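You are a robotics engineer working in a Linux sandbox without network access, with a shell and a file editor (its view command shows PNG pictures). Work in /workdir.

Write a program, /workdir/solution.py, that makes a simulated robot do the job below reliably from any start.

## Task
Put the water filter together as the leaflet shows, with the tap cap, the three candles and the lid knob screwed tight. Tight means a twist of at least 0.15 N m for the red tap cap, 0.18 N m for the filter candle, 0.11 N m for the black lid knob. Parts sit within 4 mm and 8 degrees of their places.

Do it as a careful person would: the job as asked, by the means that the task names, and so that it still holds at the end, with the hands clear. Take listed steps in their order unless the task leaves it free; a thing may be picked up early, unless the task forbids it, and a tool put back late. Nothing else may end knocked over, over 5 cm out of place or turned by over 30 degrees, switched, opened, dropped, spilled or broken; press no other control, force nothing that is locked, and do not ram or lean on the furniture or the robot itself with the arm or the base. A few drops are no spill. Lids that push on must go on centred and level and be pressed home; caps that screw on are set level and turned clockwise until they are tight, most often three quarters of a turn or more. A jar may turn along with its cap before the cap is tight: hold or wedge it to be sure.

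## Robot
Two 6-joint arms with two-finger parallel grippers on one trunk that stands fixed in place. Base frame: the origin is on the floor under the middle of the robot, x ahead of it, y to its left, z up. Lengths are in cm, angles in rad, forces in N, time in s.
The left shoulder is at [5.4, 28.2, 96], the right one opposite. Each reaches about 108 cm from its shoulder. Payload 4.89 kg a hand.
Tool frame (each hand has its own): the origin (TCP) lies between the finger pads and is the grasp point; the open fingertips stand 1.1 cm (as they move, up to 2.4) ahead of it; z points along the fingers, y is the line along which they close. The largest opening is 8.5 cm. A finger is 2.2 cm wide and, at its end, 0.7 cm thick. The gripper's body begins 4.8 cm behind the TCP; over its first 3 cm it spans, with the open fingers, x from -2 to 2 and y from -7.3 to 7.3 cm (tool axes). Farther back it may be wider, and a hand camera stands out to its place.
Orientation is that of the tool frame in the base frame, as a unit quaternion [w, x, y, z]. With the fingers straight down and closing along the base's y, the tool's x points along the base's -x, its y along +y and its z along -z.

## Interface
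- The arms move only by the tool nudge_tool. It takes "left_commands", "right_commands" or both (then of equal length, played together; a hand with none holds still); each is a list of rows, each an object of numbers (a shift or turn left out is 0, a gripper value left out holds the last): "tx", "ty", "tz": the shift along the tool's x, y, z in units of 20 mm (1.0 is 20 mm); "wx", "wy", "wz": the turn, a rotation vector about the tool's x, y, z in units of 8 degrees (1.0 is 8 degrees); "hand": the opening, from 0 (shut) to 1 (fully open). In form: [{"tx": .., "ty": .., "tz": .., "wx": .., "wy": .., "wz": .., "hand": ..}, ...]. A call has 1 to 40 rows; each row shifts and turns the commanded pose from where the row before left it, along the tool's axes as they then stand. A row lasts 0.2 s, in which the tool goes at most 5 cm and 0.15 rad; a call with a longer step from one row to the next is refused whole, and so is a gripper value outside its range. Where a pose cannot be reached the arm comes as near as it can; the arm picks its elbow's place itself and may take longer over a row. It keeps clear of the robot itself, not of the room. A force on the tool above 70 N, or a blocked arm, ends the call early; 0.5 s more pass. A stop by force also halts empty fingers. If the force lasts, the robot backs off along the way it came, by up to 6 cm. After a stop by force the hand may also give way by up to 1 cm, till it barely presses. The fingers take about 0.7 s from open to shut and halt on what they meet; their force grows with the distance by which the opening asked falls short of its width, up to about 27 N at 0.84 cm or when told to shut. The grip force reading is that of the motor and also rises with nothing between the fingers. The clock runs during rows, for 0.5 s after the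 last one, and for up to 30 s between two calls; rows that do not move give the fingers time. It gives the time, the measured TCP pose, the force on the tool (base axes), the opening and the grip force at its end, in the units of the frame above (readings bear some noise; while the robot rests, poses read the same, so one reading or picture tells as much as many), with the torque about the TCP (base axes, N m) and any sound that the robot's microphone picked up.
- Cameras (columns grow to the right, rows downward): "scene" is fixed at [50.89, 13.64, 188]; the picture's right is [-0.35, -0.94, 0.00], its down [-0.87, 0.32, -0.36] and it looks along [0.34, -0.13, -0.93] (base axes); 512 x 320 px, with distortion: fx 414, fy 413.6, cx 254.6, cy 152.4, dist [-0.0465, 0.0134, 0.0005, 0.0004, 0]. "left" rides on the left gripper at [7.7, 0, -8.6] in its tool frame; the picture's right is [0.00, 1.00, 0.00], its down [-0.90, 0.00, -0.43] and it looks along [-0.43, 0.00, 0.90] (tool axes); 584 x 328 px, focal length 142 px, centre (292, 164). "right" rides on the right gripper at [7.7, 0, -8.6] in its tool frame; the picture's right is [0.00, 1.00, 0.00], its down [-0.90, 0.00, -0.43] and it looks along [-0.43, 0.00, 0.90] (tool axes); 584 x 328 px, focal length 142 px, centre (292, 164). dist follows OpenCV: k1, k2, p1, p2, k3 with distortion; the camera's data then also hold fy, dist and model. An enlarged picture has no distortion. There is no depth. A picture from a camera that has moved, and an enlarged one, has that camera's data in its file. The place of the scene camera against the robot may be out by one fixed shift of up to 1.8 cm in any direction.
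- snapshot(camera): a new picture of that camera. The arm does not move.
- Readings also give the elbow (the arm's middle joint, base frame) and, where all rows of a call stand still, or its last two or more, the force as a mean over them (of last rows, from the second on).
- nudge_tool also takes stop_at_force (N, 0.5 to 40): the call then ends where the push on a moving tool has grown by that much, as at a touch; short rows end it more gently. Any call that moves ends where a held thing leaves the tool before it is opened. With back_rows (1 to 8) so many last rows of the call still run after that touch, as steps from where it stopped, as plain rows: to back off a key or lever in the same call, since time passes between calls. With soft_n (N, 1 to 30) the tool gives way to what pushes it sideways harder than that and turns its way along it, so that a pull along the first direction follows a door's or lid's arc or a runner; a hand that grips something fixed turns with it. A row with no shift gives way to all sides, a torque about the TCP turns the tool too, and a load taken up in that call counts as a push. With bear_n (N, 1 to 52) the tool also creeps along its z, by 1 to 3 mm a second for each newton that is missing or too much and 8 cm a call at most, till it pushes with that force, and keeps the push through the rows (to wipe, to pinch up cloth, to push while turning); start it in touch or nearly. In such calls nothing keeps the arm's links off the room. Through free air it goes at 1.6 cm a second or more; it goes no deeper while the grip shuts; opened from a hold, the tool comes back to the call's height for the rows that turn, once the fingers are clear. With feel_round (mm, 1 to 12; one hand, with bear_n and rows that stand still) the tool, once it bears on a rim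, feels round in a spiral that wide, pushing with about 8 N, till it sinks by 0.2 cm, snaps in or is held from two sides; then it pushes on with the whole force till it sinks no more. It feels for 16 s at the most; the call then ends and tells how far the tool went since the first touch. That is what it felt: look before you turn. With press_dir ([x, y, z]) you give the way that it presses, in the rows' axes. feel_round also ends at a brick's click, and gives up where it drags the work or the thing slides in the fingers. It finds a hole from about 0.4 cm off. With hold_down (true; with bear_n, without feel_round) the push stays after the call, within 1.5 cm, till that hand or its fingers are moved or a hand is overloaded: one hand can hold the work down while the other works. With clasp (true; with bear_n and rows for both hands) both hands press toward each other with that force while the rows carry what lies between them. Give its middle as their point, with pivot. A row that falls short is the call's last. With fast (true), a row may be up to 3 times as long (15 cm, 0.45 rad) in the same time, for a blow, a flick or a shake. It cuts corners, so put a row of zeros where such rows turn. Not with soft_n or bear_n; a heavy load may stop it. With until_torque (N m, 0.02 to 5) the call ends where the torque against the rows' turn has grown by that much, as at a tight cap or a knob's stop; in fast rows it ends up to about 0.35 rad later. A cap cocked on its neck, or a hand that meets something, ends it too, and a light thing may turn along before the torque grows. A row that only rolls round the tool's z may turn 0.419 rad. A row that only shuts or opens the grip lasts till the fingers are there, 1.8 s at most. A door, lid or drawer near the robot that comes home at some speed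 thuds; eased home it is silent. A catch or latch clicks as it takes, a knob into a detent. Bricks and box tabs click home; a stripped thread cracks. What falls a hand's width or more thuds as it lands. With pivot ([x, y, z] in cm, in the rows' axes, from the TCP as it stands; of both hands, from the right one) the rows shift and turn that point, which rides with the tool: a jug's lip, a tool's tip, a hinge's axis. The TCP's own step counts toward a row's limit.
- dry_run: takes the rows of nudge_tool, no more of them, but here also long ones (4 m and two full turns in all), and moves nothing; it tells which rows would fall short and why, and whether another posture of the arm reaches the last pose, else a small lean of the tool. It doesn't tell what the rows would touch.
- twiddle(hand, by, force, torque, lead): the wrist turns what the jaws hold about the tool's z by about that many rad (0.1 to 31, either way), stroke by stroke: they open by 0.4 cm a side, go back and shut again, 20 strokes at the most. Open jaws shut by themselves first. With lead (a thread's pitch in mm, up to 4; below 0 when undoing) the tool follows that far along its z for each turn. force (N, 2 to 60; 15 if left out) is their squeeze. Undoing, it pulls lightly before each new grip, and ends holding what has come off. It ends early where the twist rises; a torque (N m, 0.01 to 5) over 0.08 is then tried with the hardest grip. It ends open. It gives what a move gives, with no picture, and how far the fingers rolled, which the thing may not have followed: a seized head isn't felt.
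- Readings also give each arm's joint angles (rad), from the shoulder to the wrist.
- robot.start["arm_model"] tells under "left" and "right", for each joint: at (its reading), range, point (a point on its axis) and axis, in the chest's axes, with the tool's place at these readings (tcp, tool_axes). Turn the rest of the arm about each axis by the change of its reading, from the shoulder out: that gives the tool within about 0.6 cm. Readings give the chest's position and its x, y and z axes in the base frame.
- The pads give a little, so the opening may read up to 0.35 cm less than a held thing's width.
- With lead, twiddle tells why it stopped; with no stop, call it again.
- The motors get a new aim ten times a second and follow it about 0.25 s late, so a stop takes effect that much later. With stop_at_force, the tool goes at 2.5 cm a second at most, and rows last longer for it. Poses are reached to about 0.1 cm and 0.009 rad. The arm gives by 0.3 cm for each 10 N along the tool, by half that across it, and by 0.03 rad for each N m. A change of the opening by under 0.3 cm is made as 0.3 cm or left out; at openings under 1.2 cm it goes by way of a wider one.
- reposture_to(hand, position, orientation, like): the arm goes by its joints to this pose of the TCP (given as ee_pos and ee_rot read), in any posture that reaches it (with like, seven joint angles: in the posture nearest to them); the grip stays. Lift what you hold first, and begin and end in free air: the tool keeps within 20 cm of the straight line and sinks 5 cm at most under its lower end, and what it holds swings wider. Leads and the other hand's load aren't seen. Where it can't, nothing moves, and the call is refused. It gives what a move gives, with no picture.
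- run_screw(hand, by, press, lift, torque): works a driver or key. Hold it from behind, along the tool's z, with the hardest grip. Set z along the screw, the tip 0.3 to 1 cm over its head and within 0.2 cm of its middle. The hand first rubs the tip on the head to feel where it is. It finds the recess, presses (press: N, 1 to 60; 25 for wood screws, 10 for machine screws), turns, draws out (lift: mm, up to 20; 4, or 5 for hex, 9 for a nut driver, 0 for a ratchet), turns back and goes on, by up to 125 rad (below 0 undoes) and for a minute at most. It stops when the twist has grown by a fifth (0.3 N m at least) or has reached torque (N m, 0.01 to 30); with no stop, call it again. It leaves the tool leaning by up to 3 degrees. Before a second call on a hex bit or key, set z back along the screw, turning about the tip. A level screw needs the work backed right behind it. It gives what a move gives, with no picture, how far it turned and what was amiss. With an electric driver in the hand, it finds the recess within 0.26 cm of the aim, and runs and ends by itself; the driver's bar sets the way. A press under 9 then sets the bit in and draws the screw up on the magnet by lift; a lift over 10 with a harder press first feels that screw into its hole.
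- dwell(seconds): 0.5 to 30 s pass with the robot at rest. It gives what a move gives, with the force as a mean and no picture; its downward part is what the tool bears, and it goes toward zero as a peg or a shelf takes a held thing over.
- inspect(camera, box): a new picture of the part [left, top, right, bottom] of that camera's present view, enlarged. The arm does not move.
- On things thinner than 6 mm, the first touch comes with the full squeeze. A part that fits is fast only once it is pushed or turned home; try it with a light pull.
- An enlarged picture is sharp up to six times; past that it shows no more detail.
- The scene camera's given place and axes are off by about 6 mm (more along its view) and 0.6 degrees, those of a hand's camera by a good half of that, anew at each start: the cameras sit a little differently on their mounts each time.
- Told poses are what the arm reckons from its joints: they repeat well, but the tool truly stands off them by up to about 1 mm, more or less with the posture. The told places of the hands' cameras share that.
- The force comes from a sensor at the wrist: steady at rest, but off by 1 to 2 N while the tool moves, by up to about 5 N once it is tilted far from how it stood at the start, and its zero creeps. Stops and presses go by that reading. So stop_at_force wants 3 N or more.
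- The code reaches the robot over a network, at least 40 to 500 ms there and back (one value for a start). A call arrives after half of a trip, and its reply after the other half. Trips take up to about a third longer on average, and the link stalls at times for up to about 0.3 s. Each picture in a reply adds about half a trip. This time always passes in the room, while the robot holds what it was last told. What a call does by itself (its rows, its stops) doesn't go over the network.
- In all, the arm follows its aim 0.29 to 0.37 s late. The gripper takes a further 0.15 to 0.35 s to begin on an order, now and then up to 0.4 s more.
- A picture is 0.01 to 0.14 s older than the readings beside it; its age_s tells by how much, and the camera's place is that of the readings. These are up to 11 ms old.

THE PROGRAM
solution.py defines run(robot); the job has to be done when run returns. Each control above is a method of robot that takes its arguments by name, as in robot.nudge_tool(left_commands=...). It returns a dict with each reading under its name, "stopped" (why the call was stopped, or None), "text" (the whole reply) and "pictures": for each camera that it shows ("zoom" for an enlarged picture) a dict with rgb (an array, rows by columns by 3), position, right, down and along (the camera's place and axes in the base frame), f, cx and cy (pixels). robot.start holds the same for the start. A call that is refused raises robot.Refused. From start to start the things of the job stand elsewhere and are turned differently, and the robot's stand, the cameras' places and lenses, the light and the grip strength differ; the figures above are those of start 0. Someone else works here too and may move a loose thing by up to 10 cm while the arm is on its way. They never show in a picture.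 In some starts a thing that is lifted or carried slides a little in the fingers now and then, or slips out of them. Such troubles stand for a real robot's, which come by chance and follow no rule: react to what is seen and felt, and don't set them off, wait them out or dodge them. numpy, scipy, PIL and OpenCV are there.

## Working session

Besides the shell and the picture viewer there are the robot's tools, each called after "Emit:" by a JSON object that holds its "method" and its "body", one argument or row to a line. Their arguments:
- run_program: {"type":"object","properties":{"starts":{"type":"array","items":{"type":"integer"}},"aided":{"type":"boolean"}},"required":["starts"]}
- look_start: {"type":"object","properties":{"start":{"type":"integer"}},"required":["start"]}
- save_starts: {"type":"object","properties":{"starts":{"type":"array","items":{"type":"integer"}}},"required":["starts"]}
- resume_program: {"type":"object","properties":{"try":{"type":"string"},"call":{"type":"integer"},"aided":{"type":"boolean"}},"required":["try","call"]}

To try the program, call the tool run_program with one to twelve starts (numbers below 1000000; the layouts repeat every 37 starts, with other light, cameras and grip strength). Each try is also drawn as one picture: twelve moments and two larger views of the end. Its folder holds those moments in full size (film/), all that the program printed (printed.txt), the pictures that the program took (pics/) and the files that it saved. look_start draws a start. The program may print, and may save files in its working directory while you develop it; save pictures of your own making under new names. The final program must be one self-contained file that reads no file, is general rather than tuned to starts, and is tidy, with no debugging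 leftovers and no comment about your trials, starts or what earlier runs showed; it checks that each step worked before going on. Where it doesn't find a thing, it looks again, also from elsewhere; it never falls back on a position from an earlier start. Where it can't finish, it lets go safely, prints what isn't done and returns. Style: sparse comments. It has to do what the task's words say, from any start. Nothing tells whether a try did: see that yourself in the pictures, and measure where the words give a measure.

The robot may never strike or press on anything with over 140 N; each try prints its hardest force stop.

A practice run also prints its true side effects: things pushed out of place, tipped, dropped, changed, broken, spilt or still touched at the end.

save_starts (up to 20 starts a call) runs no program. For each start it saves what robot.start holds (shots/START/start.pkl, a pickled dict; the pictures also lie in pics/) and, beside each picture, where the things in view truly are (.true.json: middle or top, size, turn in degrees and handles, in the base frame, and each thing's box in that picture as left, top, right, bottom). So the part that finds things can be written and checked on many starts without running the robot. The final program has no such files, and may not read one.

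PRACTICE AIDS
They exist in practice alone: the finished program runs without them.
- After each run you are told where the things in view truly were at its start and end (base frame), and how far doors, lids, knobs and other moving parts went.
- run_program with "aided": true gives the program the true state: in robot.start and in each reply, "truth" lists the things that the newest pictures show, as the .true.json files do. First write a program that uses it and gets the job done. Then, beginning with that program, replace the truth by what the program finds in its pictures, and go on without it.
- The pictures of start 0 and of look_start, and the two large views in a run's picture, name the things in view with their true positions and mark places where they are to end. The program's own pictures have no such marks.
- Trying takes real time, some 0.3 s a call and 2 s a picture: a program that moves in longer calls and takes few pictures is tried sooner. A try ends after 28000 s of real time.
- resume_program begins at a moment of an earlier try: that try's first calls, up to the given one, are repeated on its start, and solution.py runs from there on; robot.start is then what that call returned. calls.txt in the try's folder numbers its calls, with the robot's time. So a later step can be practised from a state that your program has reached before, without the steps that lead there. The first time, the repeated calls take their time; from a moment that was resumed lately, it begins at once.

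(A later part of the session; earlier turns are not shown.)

```bash
cd /workdir && sed -n 1,420p src/e_job.py
```

```text
# ---------------------------------------------------------------- the job

class Grip:
    """How a part is held: the width, the radius at which that lies, and how low the fingertips come."""

    def __init__(self, width, tips, gap=1.8, radius=0., floor=None, shut=0.):
        self.width, self.tips, self.gap, self.radius, self.floor, self.shut = width, tips, gap, radius, floor, shut

    def pose(self, foot, yaw, tilt, side=0):
        rot = tool_axes(yaw, tilt)
        back = .5 * min(1, tilt / (25 * DEG))
        height = self.tips if self.floor is None else max(self.tips, self.floor + (1.1 - back) * np.sin(tilt))
        point = foot + height * UP + side * self.radius * rot[:, 1]
        return point - rot @ [back, 0, finger_tip(self.width)], rot


class Seat:
    """Where a part goes: how high over the foot of its base.

    Above that place it first meets the base at entry, and the hand brings it down to short. It is then screwed
    in if there is a torque.
    """

    def __init__(self, side, base, height, entry, short=0., torque=0., press=4.):
        self.side, self.base, self.height, self.entry, self.short = side, base, height, entry, short
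        self.torque, self.press = torque, press


GRIPS = {
    'pin': Grip(1.2, 2.1),
    'cap': Grip(3.1, 1.0),
    'cartridge': Grip(4.5, 4.4),
    'plate': Grip(.5, 1.5, gap=1.2, radius=6.84, floor=1.45),
    'washer': Grip(3.0, -.05, gap=1.4, shut=2.4),
    'candle': Grip(3.6, 4.2),
    'ring': Grip(.73, .4, radius=7.53, floor=.3),
    'upper tank': Grip(.3, 7.3, radius=7.35),
    'sieve': Grip(1.6, .5, floor=.48),
    'lid': Grip(2.6, 1.7, floor=1.7),
    'knob': Grip(3.2, .5, floor=.3),
}
SEATS = {
    'pin': Seat('right', 'tap', .5, 2.4),
    'cap': Seat('right', 'tap', 1.38, 2.5, short=.78, torque=.28),
    'cartridge': Seat('right', 'tank', 3.4, 1.1, short=.7),
    'plate': Seat('left', 'tank', 11.7, .8),
    'washer': Seat('left', 'stud', 0, 2, short=1.2),
    'candle': Seat('right', 'stud', .5, 1.5, short=.8, torque=.32),
    'ring': Seat('left', 'plate', 1.3, 1.8, short=1.45),
    'upper tank': Seat('right', 'plate', 2.18, .92),
    'sieve': Seat('right', 'upper tank', 8.6, 1.4),
    'lid': Seat('left', 'sieve', 1.08, .7),
    'knob': Seat('right', 'lid', 2.8, 1.4, short=.5, torque=.22, press=12),
}
STEPS = [kind for kind in SEATS for _ in range(3 if SEATS[kind].base == 'stud' else 1)]
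SEARCH_ORDER = ('tank', 'plate', 'sieve', 'ring', 'upper tank', 'lid', 'cartridge', 'cap', 'pin', 'candle', 'knob', 'washer')
LEAST_QUALITY = {'tank': .42, 'plate': .7, 'sieve': .5, 'ring': .5, 'upper tank': .3, 'lid': .45, 'cartridge': .5, 'cap': .4,
                 'pin': .3, 'candle': .38, 'knob': .42, 'washer': .42}
RACK_HEIGHT = 1.3
TAP_RADIUS, TAP_FOOT = 11.92, 4.1
STUD_RADIUS, PLATE_FLOOR = 4.0, 1.3
STROKE, THREAD_TURNS = 90 * DEG, 4
SOFTNESS = .055
SURE = .38


class Job:
    def __init__(self, robot):
        self.robot = robot
        self.left, self.right = Arm(robot, 'left'), Arm(robot, 'right')
        self.active = None
        self.loose, self.built = [], []
        self.rack = 0.
        self.origin = None
        self.done = 0

    # ---- the room

    def bodies(self, *without):
        return [b for b in self.built + self.loose if b not in without]

    def part(self, kind):
        return min((b for b in self.loose if b.kind == kind), key=lambda b: b.pos[0])

    def fixed(self, *kinds):
        return [b for b in self.built if b.kind in kinds]

    @staticmethod
    def crowding(points, bodies):
        """A cost that grows as the points, or the room straight above them, come near the bodies."""
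        cost = 0.
        for body in bodies:
            near = (span(points - body.pos) < body.shape.radius + 1.5) & (points[:, 2] < body.top + 1.5)
            if near.any():
                room = body.distance(points[near]).min()
                cost += 3 * max(0, 1.2 - room) + 30 * max(0, .3 - room)
        return cost

    def travel(self, arm, goal, opening=None, margin=1.5):
        """Takes the hand and its load to a pose, by the lowest way that passes over everything."""
        self.use(arm)
        start = arm.pose
        points = np.vstack([hand_points(arm.opening), hand_points(opening or arm.opening)])[::2]
        if arm.load:
            rims = [heading(a) * r + z * UP for a in np.arange(24) * np.pi / 12 for z in (0, arm.load.shape.height)
                    for r in (arm.load.shape.radius, arm.load.shape.radius / 2)]
            points = np.vstack([points, arm.load.world(np.array(rims))])
        count = int(span(goal[0] - start[0]) / 1.5 + abs(yaw_of(goal[1]) - yaw_of(start[1])) / .12) + 3
        poses, lifts = blend(start, goal, np.linspace(0, 1, count)), np.zeros(count)
        for i, (pos, rot) in enumerate(poses):
            p = points @ rot.T + pos
            floor = np.full(len(p), TABLE)
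            for body in self.bodies():
                over = span(p - body.middle) < body.shape.radius + margin
                floor[over] = np.maximum(floor[over], body.top)
            lifts[i] = max(0, (floor + margin - p[:, 2]).max())
        for i in range(count):
            for j in range(i + 2, count):
                lifts[i:j + 1] = np.maximum(lifts[i:j + 1], np.linspace(lifts[i], lifts[j], j + 1 - i))
        path = [raised(pose, lift) for pose, lift in zip(poses, lifts)]
        step = 2.2 if arm.load else 3.5
        stopped = lifts[0] > .5 and arm.move(path[0], step=step)
        stopped = stopped or arm.move(*path[1:], opening=opening, step=step, trust=.25)
        if stopped:
            raise Trouble(stopped)
        if lifts[-1] > .05 and arm.creep(goal, 6):
            raise Trouble('the hand met something on its way down')

    def use(self, arm):
        """Gives one arm the room: the other draws back."""
        other, self.active = self.active, arm
        if other is not None and other is not arm:
            self.park(other)
            self.active = arm

    def park(self, arm):
        self.active = arm
        self.travel(arm, (np.array([52, .85 * arm.shoulder[1], TABLE + 34]), tool_axes(0, 0)))

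    # ---- finding

    def missing(self):
        have = [b.kind for b in self.bodies()]
        return [kind for kind in SEARCH_ORDER for _ in range(max(STEPS.count(kind), 1) - have.count(kind))]

    def survey(self, arm, x, y, yaw=0.):
        """Looks down from high up and adds the missing parts that show."""
        self.travel(arm, (np.array([x, y, TABLE + 38]), tool_axes(yaw, 12 * DEG)), opening=0.)
        if arm.table_colour is None:
            view = arm.picture([142, 0, 442, 168])
            spots = np.stack(np.meshgrid(np.arange(-8, 20), np.arange(-25, 15) * np.sign(y), 0), -1).reshape(-1, 3)
            spots = spots + [x, y, TABLE]
            arm.table_colour = np.median(view.sample(view.tones, view.project(spots[view.sees(spots)])[None])[0], 0)
        views = arm.picture([142, 0, 442, 168]), arm.picture([188, 75, 396, 192])
        area = (x - 22, x + 44, y - 38, y + 34)
        for kind in dict.fromkeys(self.missing()):
            height = TABLE + RACK_HEIGHT * (kind == 'washer')
            found = [(value, body, view) for view in views for value, body in search(view, kind, height, area, 6)]
            for value, body, view in sorted(found, key=lambda f: -f[0]):
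                others = self.bodies()
                apart = all(span(body.pos - b.pos) > body.shape.radius + b.shape.radius - 1 for b in others if b.kind != 'tap')
                if kind in self.missing() and value > LEAST_QUALITY[kind] and apart and quality(view, body, others)[1] > .4:
                    self.note('found', kind, body.pos, value)
                    self.loose.append(body)

    def find_all(self, first=None):
        stands = [(72, -24, 0), (74, 24, 0), (82, -40, .5), (84, 38, -.3), (78, -8, -.5), (78, 8, .5)]
        if first is self.left:
            stands[:2] = stands[1::-1]
        for x, y, yaw in stands:
            if self.missing():
                self.survey(self.left if y > 0 else self.right, x, y, yaw)
        if self.missing():
            raise Trouble('cannot find: ' + ', '.join(self.missing()))

    def viewpoint(self, arm, body, distance, swivel=0., tilt=10 * DEG):
        """A pose from which the camera has the body in the free part of its picture."""
        for lean in [tilt, *np.arange(0, 46, 5) * DEG]:
            rot = tool_axes(arm.facing(body.pos) + swivel, lean)
            way = rot @ [-np.sin(.2), 0, np.cos(.2)]
            pose = body.middle - distance * way - rot @ CAMERA[0], rot
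            pose = raised(pose, max(0, body.top + 6 - pose[0][2]))
            if arm.spare_reach(pose) > 1.5:
                break
        return pose

    def calibrate(self, arm, kind):
        """Finds how the camera really sits, from views of one part with the hand turned and tilted."""
        for _ in range(3):
            body, views = self.part(kind), []
            for distance, swivel, tilt in ((24, -1.1, 10), (21, 0, 35), (24, 1.1, 10), (21, 0, 0)):
                self.travel(arm, self.viewpoint(arm, body, distance, swivel, tilt * DEG), opening=FULL_OPENING)
                views.append(arm.look(body, margin=2))
            guess = slide(views[-1], body.copy(), 2)
            mount = calibrate(views, guess, CAMERA)
            values = [quality(view, guess, self.bodies(body), .3)[0] for view in views]
            self.note('calibrate', kind, mount[0] - CAMERA[0], guess.pos, np.array(values))
            if min(values) > .6:
                arm.mount, arm.shift = mount, (TABLE - guess.pos[2]) * UP
                arm.offset, body.pos = arm.offset + arm.shift, guess.pos + arm.shift
                return
            self.loose.remove(body)
            self.find_all(arm)
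        raise Trouble(f'cannot calibrate the {arm.side} camera')

    def measure(self, arm, body, radius=1., slack=FLAT, least_share=.2):
        """Fits the body to a new picture. Returns whether it is there, or None if too little of it is in sight."""
        view = arm.look(body, margin=radius + .6)
        others = self.bodies(body) + ([arm.held(view.tool)] if arm.load else [])
        guess, value, share = refine(view, body, radius, others, slack=slack)
        self.note('measure', view, guess, others, value, share, guess.pos - body.pos)
        if share < least_share:
            return None
        if value > SURE * (.8 if body.shape.glass else 1):
            body.pos, body.rot = guess.pos, guess.rot
            return True
        return False

    def track(self, arm, base, radius, **options):
        """Measures a part of the filter; what is built on it and under it follows."""
        before = base.pos.copy()
        seen = self.measure(arm, base, radius, **options)
        if base.kind == 'stud':
            centre = self.fixed('plate')[0].pos
            for body in self.fixed('stud', 'washer', 'candle'):
                if body is not base:
                    body.pos = centre + turn((bearing(base.pos - centre) - bearing(before - centre)) * UP) @ (body.pos - centre)
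        else:
            for body in self.built:
                if body is not base:
                    body.pos = body.pos + base.pos - before
        return seen

    def look_at(self, arm, base):
        """Takes a close look at the part of the filter on which the next one goes."""
        whole = self.fixed('plate')[0] if base.kind == 'stud' else base
        for swivel in (0, .7, -.7):
            distance = {'tap': 17, 'tank': 27, 'upper tank': 25}.get(whole.kind, 21)
            self.travel(arm, self.viewpoint(arm, whole, distance, swivel), opening=FULL_OPENING)
            if self.track(arm, whole, 1.2) and (base is whole or self.track(arm, base, .8) is not False):
                return
        raise Trouble(f'the {base.kind} is not where it was')

    def find_tap(self, arm):
        tank = self.fixed('tank')[0]
        self.travel(arm, self.viewpoint(arm, tank, 30), opening=FULL_OPENING)
        view = arm.look(tank, margin=6)
        fit([view], slide(view, tank, 1.5))
        taps = [Body('tap', tank.pos + TAP_RADIUS * heading(a) + TAP_FOOT * UP) for a in np.arange(100, 260, 1.5) * DEG]
        self.built.append(max(taps, key=lambda tap: quality(view, tap, [tank])[0]))

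    @staticmethod
    def find_studs(arm, plate):
        def studs(angle):
            return [Body('stud', plate.pos + STUD_RADIUS * heading(angle + k * 120 * DEG) + PLATE_FLOOR * UP) for k in range(3)]

        view = arm.look(plate)
        return max(map(studs, np.arange(0, 120, 1.5) * DEG), key=lambda three: sum(quality(view, s, [plate])[0] for s in three))

    def note(self, *args):
        pass

    # ---- taking

    def plan(self, arm, body, place, rise, yaw_change=None, stroke=0.):
        """The hand's turn and tilt for taking the body and for setting it down at place: (yaw, yaw there, tilt, side)."""
        grip = GRIPS[body.kind]
        others = self.bodies(body)
        opened, shut = hand_points(grip.width + grip.gap), hand_points(grip.width + .9)
        turns = np.arange(-120, 121, 10) * DEG

        def cost(foot, yaw, tilt, side, points, lift):
            pose = grip.pose(foot, yaw, tilt, side)
            spare = min(arm.spare_reach(pose), arm.spare_reach(raised(pose, lift)))
            if spare < .7:
                return np.inf
            world = points @ pose[1].T + pose[0]
            beyond = (world[:, 0] - .3 * (world[:, 2] - TABLE)).max() - max(100, foot[0] + body.shape.radius + 2)
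            low = world[points[:, 2] < -4, 2].min() - TABLE
            return (self.crowding(world, others) + .3 * max(0, 3 - spare) + max(0, beyond) + 3 * max(0, 2.5 - low)
                    + .3 * (yaw - arm.facing(foot)) ** 2)

        best = (np.inf,)
        for tilt in np.arange(0, 51, 5) * DEG:
            if 3 * tilt > best[0]:
                break
            for side in (-1, 1) if grip.radius else (0,):
                yaws = arm.facing(body.pos) + turns if body.kind != 'washer' else [self.rack]
                takes = [cost(body.pos, yaw, tilt, side, opened, 4) for yaw in yaws]
                if yaw_change is not None:
                    for take, yaw in zip(takes, yaws):
                        best = min(best, (take + cost(place, yaw + yaw_change, tilt, side, shut, rise) + 3 * tilt,
                                          yaw, yaw + yaw_change, tilt, side))
                    continue
                there = arm.facing(place) + turns
                puts = np.array([cost(place, yaw, tilt, side, shut, 0) for yaw in there])
                over = np.array([arm.spare_reach(raised(grip.pose(place, yaw, tilt, side), rise)) < .7 for yaw in there])
                n = int(round(stroke / (10 * DEG)))
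                puts = [puts[k - n:k + 1].mean() + puts[k - n:k + 1].max() if k >= n and not over[k] else np.inf
                        for k in range(len(puts))]
                best = min(best, (min(takes) + min(puts) / 2 + 3 * tilt, yaws[np.argmin(takes)], there[np.argmin(puts)], tilt, side))
        if not np.isfinite(best[0]):
            raise Trouble(f'cannot reach the {body.kind}')
        self.note('plan', body.kind, best[0], np.round(np.array(best[1:4]) / DEG), best[4])
        return best[1:]

    def take(self, arm, body, yaw, tilt, side):
        grip = GRIPS[body.kind]
        rise = body.shape.height - grip.tips + 2.5
        self.travel(arm, raised(grip.pose(body.pos, yaw, tilt, side), rise), opening=grip.width + grip.gap)
        if not self.measure(arm, body, 1.):
            self.loose.remove(body)
            raise Trouble(f'the {body.kind} is not where it was')
        pose = grip.pose(body.pos, yaw, tilt, side)
        arm.move(raised(pose, rise - 1), trust=.5)
        if arm.creep(pose) or not self.measure(arm, body, .4):
            self.loose.remove(body)
            raise Trouble(f'the fingers do not stand round the {body.kind}')
        self.loose.remove(body)
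        width = arm.grip(grip.shut)
        self.note('width', width, arm.told('finger_force'))
        if not -.45 < width - grip.width < .25:
            raise Trouble(f'the fingers did not close on the {body.kind}')
        arm.hold(body)
        arm.load.pos[1] = -side * grip.radius
        self.origin = body.pos.copy(), pose[1]
        arm.move(raised(pose, 1.5), step=.6)
        self.check_load(arm)

    def check_load(self, arm):
        """Measures how the part sits in the fingers."""
        kind = arm.load.kind
        if arm.opening < max(GRIPS[kind].width - .5, .12):
            raise Trouble(f'the {kind} has slipped out of the fingers')
        view = arm.look(arm.held(), margin=1.2)
        before, axes = arm.held(view.tool), view.tool[1]
        others = self.bodies()
        big = before.shape.radius > 5
        squash = axes @ np.diag([1, arm.opening / 3.2 if kind == 'washer' else 1, 1]) @ axes.T
        body, value, share = refine(view, Body(kind, before.pos, squash @ before.rot), .8, others, axes.T[[0, 2]],
                                    slack=(.4, .3 if big else .03, .4, .1 if big else .01, .1, 1e-4), axes=axes,
                                    reach=.6 if big else .2)
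        self.note('load', view, body, others, value, share, (body.pos - before.pos) @ axes)
        if value < SURE * (.8 if body.shape.glass else 1):
            raise Trouble(f'the {kind} has slid in the fingers')
        body.rot = swing(before.rot[:, 2], unit(body.rot[:, 2])) @ before.rot
        sight = unit(before.middle - view.eye)
        if not big and np.linalg.norm(np.cross(body.pos - before.pos, sight)) < .12:
            body.pos -= sight * ((body.pos - before.pos) @ sight)
        arm.hold(body, view.tool)

    # ---- placing

    def lower(self, arm, base, seat, near):
        """Brings the held part over its base and lets it down into its seat."""
        def pose(height):
            return arm.pose_for(base.pos + (seat.height + height) * UP, near)

        hover = seat.entry + (3 if arm.load.kind == 'candle' else 2)
        around = [b.top - base.pos[2] - seat.height + 1.5 for b in self.fixed('candle') if arm.load.shape.radius > 5]
        self.travel(arm, pose(max([hover] + around)))
        for attempt in range(3):
            self.check_load(arm)
            if arm.creep(pose(hover), 5):
                continue
            if self.track(arm, base, .5, least_share=.35) is False:
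                raise Trouble(f'the {base.kind} is not where it was')
            if not (arm.creep(pose(seat.entry + 1), trust=1) or arm.creep(pose(seat.entry + .3), trust=1)):
                self.note('over', arm.held().pos - base.pos - seat.height * UP)
                for force in (4,) if arm.load.kind == 'washer' else (4, 9, 0):
                    if force:
                        arm.creep(pose(seat.short - .5), force)
                    else:
                        arm.bear(8, 1, feel_round=4)
                    self.note('down', force, arm.held().pos - base.pos - seat.height * UP)
                    if arm.held().pos[2] < base.pos[2] + seat.height + seat.short + .25:
                        return
            arm.move(raised(arm.commanded, hover), step=1)
        raise Trouble(f'the {arm.load.kind} does not go into its seat')

    def screw(self, arm, seat):
        """Turns the held part clockwise, stroke by stroke, until it is tight. Ends with open fingers."""
        start, centre = arm.commanded, arm.held(arm.commanded).pos
        width, done, slow = arm.opening, 0., False

        def pose(angle, force=0.):
            sunk = seat.short * min(1, (done + angle) / (2 * np.pi * THREAD_TURNS))
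            return raised(turned(start, centre, -angle), -sunk - force * SOFTNESS)

        for count in range(8 * THREAD_TURNS):
            force = seat.press * (1.5 if slow or count > 5 * THREAD_TURNS else 1)
            angles = np.arange(0, STROKE + 1e-6, (2 if slow else 6) * DEG)[:40]
            stopped = arm.follow([pose(0, force / 2)] + [pose(a, force) for a in angles[:39]], until_torque=seat.torque)
            angle = yaw_of(start[1]) - yaw_of(arm.pose[1])
            pushed = arm.told('contact_force')
            if stopped and 'torque' not in stopped:
                raise Trouble(stopped)
            arm.grip(width + .9)
            self.note('stroke', count, angle / DEG, pushed - arm.told('contact_force'), bool(stopped))
            if stopped and slow and angle < 25 * DEG:
                return
            done, slow = done + angle, bool(stopped)
            arm.move(*[pose(a) for a in np.linspace(angle, 0, 5)[1:]])
            if arm.grip(0) < width - .4:
                raise Trouble(f'the fingers have lost the {arm.load.kind}')
        raise Trouble(f'the {arm.load.kind} does not get tight')

    def press(self, arm, point, force, opening=0.):
        """Presses straight down on a point with the fingertips."""
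        rot = arm.commanded[1]
        pose = point - rot[:, 2] * finger_tip(opening), rot
        self.travel(arm, raised(pose, 2), opening=opening)
        if arm.creep(raised(pose, -1)):
            arm.bear(force, 3)
        arm.move(raised(pose, 4), step=1.5, trust=1)

    def seated(self, arm, body, place):
        """Measures a part that has been let go, and tells whether it sits in its place."""
        seen = self.measure(arm, body, .3, (.2, .2, 1, .1, .1, 1e-4))
        self.note('seated', body.kind, seen, body.pos - place, body.lean / DEG)
```

```bash
cd /workdir && sed -n 420,520p src/e_job.py; cat dev/hooks.py dev/full.py dev/x2.py last.sh; ls runs; nproc; free -g
```

```text
        self.note('seated', body.kind, seen, body.pos - place, body.lean / DEG)
        return seen and abs(body.pos[2] - place[2]) < .25 and span(body.pos - place) < .8 and body.lean < 4 * DEG

    # ---- the steps

    def base_for(self, kind):
        bases = self.fixed(SEATS[kind].base)
        free = [b for b in bases if all(span(b.pos - other.pos) > 2 for other in self.fixed(kind))]
        return max(free, key=lambda b: b.pos[0])

    def fit_part(self, kind):
        seat, base = SEATS[kind], self.base_for(kind)
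        arm, body = getattr(self, seat.side), self.part(kind)
        self.look_at(arm, base)
        yaw_change = None
        if kind == 'plate':
            self.travel(arm, self.viewpoint(arm, body, 20))
            self.measure(arm, body)
            away = base.pos - self.fixed('tap')[0].pos
            yaw_change = wrap(bearing(away) - bearing(self.find_studs(arm, body)[0].pos - body.pos), 120 * DEG)
        rise = 8.5 if kind in ('ring', 'upper tank') else 11 if kind == 'cartridge' else seat.entry + 3
        yaw, there, tilt, side = self.plan(arm, body, base.pos + (seat.height + seat.short / 2) * UP, rise, yaw_change,
                                           STROKE if seat.torque else 0)
        self.take(arm, body, yaw, tilt, side)
        self.lower(arm, base, seat, tool_axes(there, tilt))
        if seat.torque:
            self.screw(arm, seat)
        else:
            arm.grip(arm.opening + .9)
        body, arm.load = arm.held(), None
        place = base.pos + seat.height * UP
        body.pos[2] = place[2]
        arm.move(raised(arm.commanded, 4), step=1.5, trust=1)
        if kind == 'cartridge':
            for force in (20, 35, 50):
                self.press(arm, body.pos + (body.shape.height + .3) * UP, force)
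                if self.seated(arm, body, place):
                    break
        if not self.seated(arm, body, place):
            raise Trouble(f'the {kind} does not sit in its place')
        self.built.append(Body(kind, np.r_[body.pos[:2], place[2]]))
        if kind == 'plate':
            self.look_at(arm, self.built[-1])
            self.built += self.find_studs(arm, self.built[-1])

    def recover(self, arm):
        """Puts back what the hand still holds, draws it clear and looks for whatever is missing."""
        if arm.load and arm.opening > max(GRIPS[arm.load.kind].width - .5, .12) and arm.told('finger_force') > 3:
            foot, rot = self.origin
            self.travel(arm, arm.pose_for(foot + 3 * UP, rot))
            arm.creep(arm.pose_for(foot - 1.5 * UP, rot))
        if arm.told('finger_force') > 3:
            arm.grip(min(arm.opening + 1.2, FULL_OPENING))
        arm.load = None
        arm.move(raised(arm.commanded, 5), step=1.5, trust=1)

    def prepare(self):
        self.park(self.left)
        self.find_all()
        self.calibrate(self.left, 'plate')
        self.calibrate(self.right, 'sieve')
        self.built.append(self.part('tank'))
        self.loose.remove(self.built[0])
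        washers = sorted((b.pos for b in self.loose if b.kind == 'washer'), key=lambda p: p[0])
        self.rack = bearing(washers[-1] - washers[0])
        self.find_tap(self.right)

    def assemble(self):
        failures = 0
        while self.done < len(STEPS):
            self.note('step', STEPS[self.done])
            try:
                self.find_all(self.active)
                self.fit_part(STEPS[self.done])
                self.done, failures = self.done + 1, 0
            except Trouble as trouble:
                print(f'{STEPS[self.done]}: {trouble}')
                self.recover(self.active)
                failures += 1
                if failures > 2:
                    raise


def run(robot):
    job = Job(robot)
    try:
        job.prepare()
        job.assemble()
        print('The filter is put together.')
    except Trouble as trouble:
        print(f'Stopped: {trouble}. Not done: {", ".join(STEPS[job.done:])}.')
    job.park(job.active)
import pickle, os, time
np.set_printoptions(precision=2, suppress=True, linewidth=200)
LOG=open('log.txt','w')
_print=print
def print(*a):
    _print(*a); _print('>>',*a,file=LOG,flush=True)
class Spy:
    def __init__(s, robot): s._r=robot; s.n=0; s.start=robot.start; s.Refused=robot.Refused; s.truth=robot.start.get('truth'); s.t=0
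    def __getattr__(s, name):
        f=getattr(s._r,name)
        def g(**kw):
            r=f(**kw); s.n+=1; s.t=r.get('clock',s.t)
            if r.get('truth'): s.truth=r['truth']
            extra=[l for l in r['text'].split('\n') if not l.startswith(('left','right','chest','clock','taken','truth')) and 'times;' not in l and 'as much as was asked' not in l and 'the amount asked' not in l]
            if extra: print('   [%d %s]'%(s.n,name),' | '.join(extra)[:330])
            return r
        return g
def _note(self,what,*a):
    n=self.robot.n
    if what=='step': return save(self,'%02d_%03d'%(self.done,n))
    if what=='stroke' and a[0]%6!=1 and not a[3]: return
    if a and isinstance(a[0],View):
        v,b,others=a[:3]; im=(255*(v.rgb[...,::-1]/255.)**.8).astype('u1').copy()
        for p in Outline(v,b,others).pixels: cv2.circle(im,(int(p[0]*16),int(p[1]*16)),12,(255,0,255),-1,cv2.LINE_AA,4)
        cv2.imwrite('v%03d_%s_%s.jpg'%(n,what,b.kind.replace(' ','')),im)
        pickle.dump((dict(rgb=v.rgb,f=v.f,cx=v.centre[0]+.5,cy=v.centre[1]+.5),v.tool,v.opening,((v.eye-v.tool[0])@v.tool[1],v.tool[1].T@v.axes),v.table_colour,[(o.kind,o.pos,o.rot) for o in [b]+list(others)]),open('v%03d.pkl'%n,'wb'))
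        a=(b.kind,b.pos,'lean %.1f'%(b.lean/DEG))+a[3:]
    def f(x): return '%.2f'%x if isinstance(x,float) else '('+' '.join(map(f,x))+')' if isinstance(x,tuple) else str(x)
    LOG.write(' '.join([str(n),what,*map(f,a)])+'\n'); LOG.flush()
Job.note=_note
def save(job,name):
    def pack(o):
        if isinstance(o,Body):
            if not hasattr(o,'uid'): o.uid=np.random.randint(1<<30)
            return {'#':o.uid,**{k:pack(v) for k,v in o.__dict__.items() if k not in('shape','uid')}}
        if isinstance(o,Arm): return {'@':o.side}
        if isinstance(o,list): return [pack(x) for x in o]
        if isinstance(o,dict): return {k:pack(x) for k,x in o.items()}
        return o
    d={k:pack(v) for k,v in job.__dict__.items() if k not in('robot','left','right')}
    arms={a.side:{k:pack(v) for k,v in a.__dict__.items() if k not in('robot','reply')} for a in (job.left,job.right)}
    pickle.dump((d,arms,job.robot.n),open('state_%s.pkl'%name,'wb')); LOG.write('== state %s call %d t %.0f\n'%(name,job.robot.n,job.robot.t))
def restore(robot,path):
    d,arms,n=pickle.load(open(path,'rb')); job=Job.__new__(Job); job.robot=robot; robot.n=n; B={}
    job.left,job.right=Arm.__new__(Arm),Arm.__new__(Arm)
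    def un(o):
        if isinstance(o,dict) and '#' in o:
            if o['#'] not in B:
                B[o['#']]=b=Body(o['kind'],o['pos'],o['rot']); b.__dict__.update({k:un(v) for k,v in o.items() if k!='#'})
            return B[o['#']]
        if isinstance(o,dict) and '@' in o: return getattr(job,o['@'])
        if isinstance(o,list): return [un(x) for x in o]
        if isinstance(o,dict): return {k:un(x) for k,x in o.items()}
        return o
    job.__dict__.update({k:un(v) for k,v in d.items()})
    r=robot.dwell(seconds=.5)
    for s,a in arms.items(): arm=getattr(job,s); arm.__dict__.update({k:un(v) for k,v in a.items()}); arm.robot=robot; arm.reply=r
    return job
def show(job,arm,tag=''):
    b=arm.held().pos if arm.load else arm.pose[0]
    print(job.robot.n,tag,b-[0,0,TABLE],'F',arm.told('contact_force'),'T',arm.told('ft_torque'),'op',arm.opening)
_run=run
def run(robot):
    t=time.time(); _run(Spy(robot)); print('real %.0f cpu %.0f'%(time.time()-t,time.process_time()))
def run(robot):
    robot=Spy(robot); job=restore(robot,'/workdir/runs/022_start0/state_knobtouch.pkl')
    arm=job.right
    def err(): 
        p,r=arm.reading(); return np.r_[p-arm.aim[0],turn_of(r@arm.aim[1].T)/DEG]
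    def test(name,f,n=6):
        f(); e=err()
        for k in range(n): f()
        print(name,(err()-e)/n*10)
        arm.aim=arm.reading()
    p=arm.commanded
    for shift in ((0,0,2),(-14,-6,2)):
        arm.move((p[0]+shift,p[1]))
        start,centre=arm.commanded,arm.held(arm.commanded).pos
        pose=lambda a,d=0: raised(turned(start,centre,-a*DEG),-d)
        F=[pose(a) for a in np.arange(6,91,6)]; B=[pose(a) for a in np.arange(84,-1,-6)]
        test('one call',lambda:arm.follow(F+B))
        test('two calls',lambda:(arm.follow(F),arm.follow(B)))
        test('two calls rest',lambda:(arm.follow(F+F[-1:]*3),arm.follow(B+B[-1:]*3)))
        test('ease back',lambda:(arm.follow(F),arm.move(*[pose(a) for a in np.linspace(90,0,5)[1:]])))
        test('depth',lambda:(arm.follow([pose(a,.24) for a in np.arange(0,91,6)]),arm.follow(B)))
        test('still',lambda:arm.follow([arm.commanded]*2))
#!/bin/bash
cd /workdir; d=$(ls -d runs/${2:-}* | tail -1); echo $d; tail -${1:-200} $d/log.txt | cut -c1-220
002_start1
003_start0
004_start0
005_start2
006_start14
007_start14
008_start0
008_start1
008_start11
008_start12
008_start13
008_start16
008_start17
008_start19
008_start3
008_start6
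008_start7
008_start9
009_start0
010_start0
011_start0
012_start0
013_start0
014_start0
015_start0
016_start0
017_start0
018_start0
019_start0
020_start0
021_start0
022_start0
023_start0
024_start0
025_start0
026_start1
2
               total        used        free      shared  buff/cache   available
Mem:               3           0           3           0           0           3
Swap:              0           0           0
```

```bash
cd /workdir && ls runs/026*/ | head -30; cat runs/026*/log.txt | cut -c1-200
```

```text
calls.txt
film
film.png
log.txt
pics
printed.txt
solution.py
state_00_030.pkl
state_01_052.pkl
state_02_143.pkl
state_03_173.pkl
state_04_200.pkl
state_05_228.pkl
state_06_249.pkl
state_07_277.pkl
state_08_368.pkl
state_09_458.pkl
state_10_549.pkl
state_11_571.pkl
state_12_593.pkl
state_13_613.pkl
state_14_634.pkl
v033.pkl
v033_measure_tap.jpg
v036.pkl
v036_measure_pin.jpg
v039.pkl
v039_measure_pin.jpg
v042.pkl
v042_load_pin.jpg
6 found tank [87.87 -2.97 74.  ] 0.56
6 found sieve [ 94.47 -21.79  74.  ] 0.94
6 found upper tank [ 75.78 -44.61  74.  ] 0.58
6 found cartridge [ 68.06 -23.42  74.  ] 0.77
6 found cap [ 79.74 -23.53  74.  ] 0.73
6 found pin [ 70.14 -10.73  74.  ] 0.69
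6 found candle [ 82.05 -15.34  74.  ] 0.66
6 found candle [ 76.84 -31.02  74.  ] 0.64
6 found candle [ 74.14 -20.4   74.  ] 0.53
6 found knob [ 92.03 -37.26  74.  ] 0.68
11 found plate [93.4  19.19 74.  ] 0.96
11 found ring [69.13 36.32 74.  ] 0.96
11 found lid [71.97 16.55 74.  ] 0.85
11 found washer [84.41 33.19 75.3 ] 0.67
11 found washer [90.97 33.67 75.3 ] 0.63
11 found washer [97.51 34.16 75.3 ] 0.63
19 calibrate plate [-0.   -0.02  0.36] [93.33 19.12 74.07] [0.86 0.84 0.88 0.89]
28 calibrate sieve [ 0.41 -0.12 -0.82] [ 94.09 -21.92  74.  ] [0.9  0.86 0.91 0.92]
== state 00_030 call 30 t 68
33 measure tap [75.16 -2.64 78.1 ] lean 0.0 0.86 1.00 [-0.05 -0.25 -0.  ]
33 plan pin 15.04 [15. 20. 15.] 0
36 measure pin [ 69.33 -10.82  74.  ] lean 0.0 0.86 1.00 [-0.81 -0.08 -0.  ]
39 measure pin [ 69.31 -10.79  74.  ] lean 0.0 0.76 1.00 [-0.02  0.03 -0.  ]
40 width 1.19 32.2
42 load pin [ 69.37 -10.77  75.51] lean 0.4 0.64 0.53 [-0.05  0.03  0.08]
44 load pin [75.14 -2.57 82.97] lean 0.1 0.63 0.55 [-0.01  0.01  0.03]
46 measure tap [75.12 -2.7  78.1 ] lean 0.0 0.77 1.00 [-0.03 -0.05 -0.  ]
48 over [-0.02  0.03  2.72]
49 down 4 [0.06 0.04 0.2 ]
52 measure pin [75.17 -2.66 78.58] lean 0.3 0.75 0.68 [-0.02 -0.   -0.02]
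52 seated pin True [ 0.04  0.04 -0.02] 0.32
== state 01_052 call 52 t 98
55 measure tap [75.16 -2.66 78.1 ] lean 0.0 0.82 0.83 [ 0.03  0.04 -0.  ]
55 plan cap 3.58 [-56.  40.  10.] 0
58 measure cap [ 79.2 -23.8  74. ] lean 0.0 0.77 1.00 [-0.55 -0.27 -0.  ]
61 measure cap [ 79.23 -23.77  74.  ] lean 0.0 0.77 0.88 [ 0.04  0.02 -0.  ]
62 width 3.07 32.0
64 load cap [ 79.3  -23.83  75.41] lean 0.2 0.70 0.69 [-0.06  0.05  0.11]
66 load cap [75.24 -2.46 83.8 ] lean 0.2 0.74 0.69 [-0.06  0.01  0.09]
68 measure tap [75.11 -2.73 78.1 ] lean 0.0 0.66 0.80 [-0.05 -0.07 -0.  ]
70 over [-0.01  0.01  2.81]
71 down 4 [ 0.03 -0.01  0.78]
77 stroke 1 89.84 [4.9 1.1 2.8] False
101 stroke 7 89.98 [5.5 2.6 3.4] False
125 stroke 13 89.97 [4.2 1.8 3.4] False
137 stroke 16 8.13 [ 1.1 -0.5 -0.6] True
141 stroke 17 2.19 [-0.2 -0.1  0.4] True
143 measure cap [75.15 -2.72 79.37] lean 0.4 0.86 1.00 [ 0.04 -0.   -0.11]
143 seated cap True [ 0.04  0.01 -0.11] 0.44
== state 02_143 call 143 t 321
146 measure tank [87.02 -2.85 74.  ] lean 0.0 0.70 1.00 [-0.01  0.3  -0.  ]
146 plan cartridge 0.26 [ 5. 17.  5.] 0
148 measure cartridge [ 67.4  -23.66  74.  ] lean 0.0 0.75 1.00 [-0.66 -0.24  0.  ]
151 measure cartridge [ 67.4  -23.65  74.  ] lean 0.0 0.70 1.00 [ 0.01  0.01 -0.  ]
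152 width 4.47 31.8
154 load cartridge [ 67.39 -23.6   75.41] lean 0.3 0.66 0.89 [0.01 0.03 0.03]
157 load cartridge [87.05 -2.85 80.57] lean 0.3 0.60 0.89 [-0.01  0.01 -0.01]
159 measure tank [87.04 -2.85 74.  ] lean 0.0 0.61 0.64 [ 0.03  0.   -0.  ]
161 over [-0.02 -0.02  1.37]
162 down 4 [-0.01 -0.01  0.7 ]
172 measure cartridge [87.03 -2.88 77.38] lean 1.1 0.64 0.81 [-0.01 -0.03 -0.02]
172 seated cartridge True [-0.02 -0.04 -0.02] 1.10
173 measure cartridge [87.01 -2.88 77.37] lean 1.2 0.65 0.81 [-0.01  0.   -0.  ]
173 seated cartridge True [-0.03 -0.03 -0.03] 1.20
== state 03_173 call 173 t 371
176 measure tank [86.84 -2.79 74.  ] lean 0.0 0.64 0.94 [-0.2   0.05  0.  ]
178 measure plate [93.33 19.15 74.  ] lean 0.0 0.86 1.00 [ 0.01  0.03 -0.  ]
179 plan plate 1.81 [24. 28.  0.] 1
181 measure plate [93.31 19.1  74.  ] lean 0.0 0.92 0.84 [-0.02 -0.05 -0.  ]
184 measure plate [93.33 19.11 74.  ] lean 0.0 0.86 0.77 [0.02 0.   0.  ]
185 width 0.55 31.8
187 load plate [93.19 19.17 75.33] lean 0.9 0.87 0.70 [0.06 0.07 0.02]
189 load plate [86.9  -2.83 88.38] lean 0.1 0.83 0.70 [0.01 0.01 0.01]
191 measure tank [86.84 -2.81 74.  ] lean 0.0 0.62 0.26 [ 0.   -0.02  0.  ]
193 over [ 0.12 -0.02  1.13]
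194 down 4 [-0.04 -0.11  0.04]
197 measure plate [86.75 -2.93 85.72] lean 0.1 0.85 0.84 [-0.06 -0.03  0.02]
197 seated plate True [-0.09 -0.14  0.02] 0.07
199 measure plate [86.79 -2.91 85.7 ] lean 0.0 0.81 1.00 [ 0.04  0.02 -0.  ]
== state 04_200 call 200 t 414
202 measure plate [86.8  -2.91 85.7 ] lean 0.0 0.79 1.00 [ 0.01 -0.   -0.  ]
203 measure stud [90.81 -3.08 87.  ] lean 0.0 0.74 1.00 [ 0.01 -0.07  0.  ]
203 plan washer 3.46 [  4. -10.  20.] 0
205 measure washer [84.3  32.93 75.3 ] lean 0.0 0.71 1.00 [-0.11 -0.26  0.  ]
208 measure washer [84.31 32.94 75.3 ] lean 0.0 0.74 1.00 [0.   0.01 0.  ]
209 width 2.73 13.8
211 load washer [84.32 32.91 76.85] lean 0.3 0.75 0.81 [ 0.    0.01 -0.01]
213 load washer [90.89 -3.07 91.  ] lean 0.5 0.81 0.81 [ 0.01  0.   -0.01]
215 measure stud [90.85 -3.06 87.  ] lean 0.0 0.69 1.00 [0.04 0.02 0.  ]
217 over [-0.01  0.04  2.34]
218 down 4 [ 0.05 -0.05  1.72]
220 load washer [90.8  -3.09 92.7 ] lean 0.5 0.80 0.83 [ 0.01  0.   -0.05]
222 measure stud [90.84 -3.09 87.  ] lean 0.0 0.67 1.00 [-0.01 -0.03  0.  ]
224 over [ 0.03 -0.03  2.3 ]
225 down 4 [-0.06  0.01  0.67]
228 measure washer [90.77 -3.1  86.97] lean 0.1 0.75 0.83 [-0.01 -0.02 -0.03]
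228 seated washer True [-0.07 -0.01 -0.03] 0.11
== state 05_228 call 228 t 454
230 measure plate [86.81 -2.91 85.7 ] lean 0.0 0.80 1.00 [ 0.01 -0.01 -0.  ]
231 measure stud [84.96  0.62 87.  ] lean 0.0 0.75 1.00 [-0.01 -0.01  0.  ]
231 plan washer 2.36 [  4. -59.   5.] 0
233 measure washer [90.78 33.45 75.3 ] lean 0.0 0.82 1.00 [-0.2  -0.22 -0.  ]
236 measure washer [90.79 33.4  75.3 ] lean 0.0 0.69 1.00 [ 0.02 -0.05 -0.  ]
237 width 2.75 13.0
239 load washer [90.76 33.53 76.76] lean 0.1 0.69 0.82 [-0.04  0.   -0.01]
241 load washer [85.05  0.56 90.98] lean 0.1 0.79 0.83 [-0.01  0.    0.01]
243 measure stud [84.97  0.59 87.  ] lean 0.0 0.44 0.63 [ 0.01 -0.03  0.  ]
245 over [0.01 0.02 2.28]
246 down 4 [0.02 0.01 0.76]
249 measure washer [85.01  0.63 86.97] lean 0.2 0.81 0.90 [ 0.02  0.02 -0.03]
249 seated washer True [ 0.04  0.04 -0.03] 0.23
== state 06_249 call 249 t 484
251 measure plate [86.81 -2.91 85.7 ] lean 0.0 0.81 1.00 [-0.    0.01 -0.  ]
252 measure stud [84.66 -6.3  87.  ] lean 0.0 0.80 1.00 [-0.01 -0.01  0.  ]
252 plan washer 7.03 [   4. -103.   40.] 0
254 measure washer [97.24 33.93 75.3 ] lean 0.0 0.83 1.00 [-0.27 -0.23 -0.  ]
257 measure washer [97.28 33.94 75.3 ] lean 0.0 0.87 1.00 [0.05 0.01 0.  ]
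258 width 2.73 14.4
260 load washer [97.25 33.91 76.68] lean 0.2 0.80 0.79 [-0.    0.01 -0.01]
262 load washer [84.63 -6.39 90.91] lean 0.3 0.84 0.80 [0. 0. 0.]
264 measure stud [84.71 -6.29 87.  ] lean 0.0 0.62 1.00 [0.04 0.01 0.  ]
266 over [-0.02 -0.    2.28]
267 down 4 [ 0.01 -0.02  1.65]
269 load washer [84.67 -6.21 92.71] lean 0.5 0.76 0.81 [ 0.02 -0.   -0.04]
271 measure stud [84.71 -6.24 87.  ] lean 0.0 0.62 1.00 [0.   0.05 0.  ]
273 over [-0.03 -0.01  2.3 ]
274 down 4 [-0.02 -0.01  0.67]
277 measure washer [84.67 -6.28 86.96] lean 0.0 0.87 0.66 [-0.02 -0.04 -0.04]
277 seated washer True [-0.04 -0.03 -0.04] 0.02
== state 07_277 call 277 t 524
280 measure plate [86.99 -2.95 85.7 ] lean 0.0 0.80 1.00 [ 0.18 -0.04 -0.  ]
281 measure stud [90.97 -3.14 87.  ] lean 0.0 0.83 0.93 [-0.05 -0.04  0.  ]
281 plan candle 1.27 [ 7. 66. 20.] 0
283 measure candle [ 73.46 -20.6   74.  ] lean 0.0 0.81 1.00 [-0.68 -0.2   0.  ]
286 measure candle [ 73.49 -20.6   74.  ] lean 0.0 0.79 1.00 [ 0.03 -0.    0.  ]
287 width 3.60 31.9
289 load candle [ 73.44 -20.58  75.5 ] lean 0.6 0.72 0.89 [ 0.02  0.   -0.02]
291 load candle [90.96 -3.12 92.16] lean 0.6 0.71 0.91 [-0.01 -0.01 -0.04]
293 measure stud [90.93 -3.1  87.  ] lean 0.0 0.77 0.93 [-0.05  0.04  0.  ]
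295 over [-0.1   0.04  1.81]
296 down 4 [0.03 0.01 0.72]
302 stroke 1 89.59 [5.7 3.3 6.2] False
326 stroke 7 89.52 [3.7 0.8 3.9] False
350 stroke 13 89.39 [ 3.7 -2.4  4.9] False
362 stroke 16 14.04 [-1.   0.   0.3] True
366 stroke 17 6.88 [-0.7 -0.3  1.3] True
368 measure candle [90.82 -3.77 87.47] lean 0.3 0.86 1.00 [-0.19 -0.39 -0.03]
368 seated candle True [-0.1  -0.66 -0.03] 0.30
== state 08_368 call 368 t 764
370 measure plate [86.94 -2.81 85.7 ] lean 0.0 0.81 0.93 [-0.05  0.14 -0.  ]
371 measure stud [85.87  1.05 87.  ] lean 0.0 0.86 0.92 [0.78 0.35 0.  ]
371 plan candle 1.05 [-52.  70.  10.] 0
373 measure candle [ 76.29 -31.38  74.  ] lean 0.0 0.78 1.00 [-0.54 -0.36  0.  ]
376 measure candle [ 76.29 -31.37  74.  ] lean 0.0 0.79 1.00 [-0.    0.01 -0.  ]
377 width 3.60 31.3
379 load candle [ 76.29 -31.37  75.48] lean 0.5 0.73 0.89 [-0.    0.04  0.06]
381 load candle [85.83  1.28 91.87] lean 0.2 0.69 0.89 [-0.04  0.01  0.07]
383 measure stud [85.81  1.07 87.  ] lean 0.0 0.74 0.56 [-0.06  0.02  0.  ]
385 over [-0.01 -0.01  1.77]
386 down 4 [ 0.01 -0.04  0.78]
392 stroke 1 89.79 [ 1.1 -1.1  5.4] False
416 stroke 7 89.68 [ 0.8 -1.5  3.5] False
440 stroke 13 89.64 [ 0.9 -1.2  3.9] False
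452 stroke 16 6.10 [-2.3 -2.  -0.7] True
456 stroke 17 3.92 [0.4 1.7 0.4] True
458 measure candle [85.9   0.98 87.43] lean 0.2 0.81 1.00 [-0.03 -0.13 -0.07]
458 seated candle True [ 0.09 -0.08 -0.07] 0.23
== state 09_458 call 458 t 992
460 measure plate [86.87 -2.91 85.7 ] lean 0.0 0.75 0.83 [-0.06 -0.1  -0.  ]
461 measure stud [83.98 -5.68 87.  ] lean 0.0 0.78 0.93 [-0.16  0.08  0.  ]
461 plan candle 0.45 [30. 56.  5.] 0
464 measure candle [ 81.48 -15.39  74.  ] lean 0.0 0.79 1.00 [-0.58 -0.05  0.  ]
467 measure candle [ 81.46 -15.41  74.  ] lean 0.0 0.75 1.00 [-0.02 -0.02 -0.  ]
468 width 3.57 31.5
470 load candle [ 81.45 -15.38  75.45] lean 0.6 0.71 0.90 [0.   0.   0.01]
472 load candle [83.99 -5.62 91.93] lean 0.2 0.73 0.90 [-0.02  0.    0.04]
474 measure stud [83.99 -5.55 87.  ] lean 0.0 0.50 0.37 [ 0.01  0.13 -0.  ]
476 over [ 0.01 -0.01  1.86]
477 down 4 [-0.02  0.01  0.77]
483 stroke 1 90.02 [2.6 0.6 4.2] False
507 stroke 7 89.91 [2.2 1.1 5.9] False
531 stroke 13 89.87 [2.6 0.4 4. ] False
543 stroke 16 14.14 [ 0.4 -0.5  0.5] True
547 stroke 17 3.77 [-0.2  0.3  0.7] True
549 measure candle [84.02 -5.38 87.41] lean 0.3 0.77 0.95 [ 0.01  0.01 -0.09]
549 seated candle True [ 0.03  0.17 -0.09] 0.31
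== state 10_549 call 549 t 1223
552 measure plate [86.93 -2.78 85.7 ] lean 0.0 0.74 0.74 [ 0.05  0.13 -0.  ]
552 plan ring 26.92 [  7. -71.  40.] -1
555 measure ring [69.21 35.97 74.  ] lean 0.0 0.95 0.99 [ 0.08 -0.35  0.  ]
558 measure ring [69.23 35.96 74.  ] lean 0.0 0.89 0.92 [ 0.02 -0.01  0.  ]
559 width 0.67 31.3
561 load ring [69.05 35.96 75.33] lean 0.5 0.91 0.86 [ 0.18 -0.02 -0.03]
563 load ring [87.04 -2.82 96.09] lean 0.3 0.84 0.86 [ 0.05 -0.   -0.01]
565 measure plate [86.94 -2.79 85.7 ] lean 0.0 0.73 0.62 [ 0.01 -0.01 -0.  ]
567 over [0.02 0.   2.06]
568 down 4 [-0.05 -0.06  1.41]
571 measure ring [86.85 -2.85 87.01] lean 0.3 0.91 0.48 [-0.04  0.02  0.01]
571 seated ring True [-0.09 -0.05  0.01] 0.34
== state 11_571 call 571 t 1263
575 measure plate [87.14 -2.83 85.7 ] lean 0.0 0.80 0.55 [ 0.2  -0.04 -0.  ]
575 plan upper tank 0.23 [-13. -33.   0.] -1
577 measure upper tank [ 75.29 -45.4   74.  ] lean 0.0 0.59 0.89 [-0.5  -0.79 -0.  ]
580 measure upper tank [ 75.3  -45.39  74.  ] lean 0.0 0.51 0.80 [ 0.02  0.01 -0.  ]
581 width 0.35 28.3
583 load upper tank [ 75.22 -45.45  75.35] lean 0.4 0.58 0.78 [ 0.15 -0.01  0.11]
585 load upper tank [87.02 -2.86 96.07] lean 0.2 0.53 0.77 [ 0.01 -0.04 -0.01]
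587 measure plate [87.14 -2.9  85.7 ] lean 0.0 0.65 0.54 [ 0.01 -0.07 -0.  ]
589 over [0.01 0.11 1.13]
590 down 4 [-0.    0.03 -0.07]
593 measure upper tank [87.2  -2.86 87.77] lean 0.4 0.54 0.45 [ 0.07  0.02 -0.11]
593 seated upper tank True [ 0.06  0.04 -0.11] 0.36
== state 12_593 call 593 t 1307
595 measure upper tank [87.09 -2.86 87.88] lean 0.0 0.58 0.81 [-0.11 -0.   -0.  ]
595 plan sieve 0.62 [ 4. 27. 10.] 0
597 measure sieve [ 94.08 -21.91  74.  ] lean 0.0 0.90 0.85 [-0.01  0.01 -0.  ]
600 measure sieve [ 94.11 -21.89  74.  ] lean 0.0 0.84 0.67 [ 0.02  0.02 -0.  ]
601 width 1.59 31.6
603 load sieve [ 94.07 -21.89  75.42] lean 0.7 0.88 0.63 [0.   0.06 0.07]
605 load sieve [87.11 -2.88 99.93] lean 0.7 0.79 0.64 [-0.04  0.   -0.02]
607 measure upper tank [87.08 -2.83 87.88] lean 0.0 0.49 0.26 [-0.01  0.03  0.  ]
609 over [-0.    0.02  1.69]
610 down 4 [0.03 0.02 0.01]
613 measure sieve [87.13 -2.85 96.46] lean 0.2 0.86 0.84 [ 0.01 -0.02 -0.02]
613 seated sieve True [ 0.04  0.01 -0.02] 0.24
== state 13_613 call 613 t 1338
616 measure sieve [86.9  -2.82 96.48] lean 0.0 0.89 1.00 [-0.23  0.03  0.  ]
616 plan lid 1.05 [-10. -21.  20.] 0
618 measure lid [72.13 16.44 74.  ] lean 0.0 0.86 0.97 [ 0.15 -0.12  0.  ]
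621 measure lid [72.11 16.42 74.  ] lean 0.0 0.84 0.89 [-0.02 -0.02  0.  ]
622 width 2.61 31.4
624 load lid [72.14 16.53 75.55] lean 0.1 0.87 0.82 [ 0.01  0.01 -0.  ]
626 load lid [ 86.97  -2.74 100.22] lean 0.3 0.81 0.82 [-0. -0. -0.]
628 measure sieve [86.95 -2.83 96.48] lean 0.0 0.95 0.13 [ 0.05 -0.01  0.  ]
630 over [-0.04 -0.07  0.96]
631 down 4 [0.05 0.01 0.06]
634 measure lid [86.9  -2.82 97.61] lean 0.1 0.85 0.93 [-0.02 -0.02  0.05]
634 seated lid True [ 0.   -0.    0.05] 0.12
== state 14_634 call 634 t 1375
637 measure lid [87.11 -2.84 97.56] lean 0.0 0.87 1.00 [ 0.21 -0.02 -0.  ]
637 plan knob 1.59 [-6. 67. 20.] 0
639 measure knob [ 91.62 -37.59  74.  ] lean 0.0 0.70 1.00 [-0.41 -0.33 -0.  ]
642 measure knob [ 91.64 -37.59  74.  ] lean 0.0 0.61 1.00 [ 0.02 -0.   -0.  ]
643 width 3.16 31.8
645 load knob [ 91.78 -37.61  75.45] lean 1.0 0.67 0.66 [-0.08  0.04  0.19]
647 load knob [ 87.14  -2.55 103.67] lean 0.0 0.70 0.67 [-0.11  0.02  0.14]
649 measure lid [87.06 -2.86 97.56] lean 0.0 0.85 0.87 [-0.06 -0.02 -0.  ]
651 over [0.02 0.01 1.72]
652 down 4 [0.   0.03 0.55]
658 stroke 1 89.77 [-0.5 -0.6 10.6] False
682 stroke 7 89.79 [ 2.4 -2.5 11. ] False
706 stroke 13 89.77 [ 2.3 -2.3 11. ] False
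718 stroke 16 7.81 [-0.2  0.1 -0.2] True
722 stroke 17 1.71 [ 0.8 -0.4  0.5] True
724 measure knob [ 87.1   -2.86 100.34] lean 0.0 0.76 1.00 [-0.02 -0.   -0.02]
724 seated knob True [ 0.04  0.   -0.02] 0.01
>> The filter is put together.
>> real 2434 cpu 37
```

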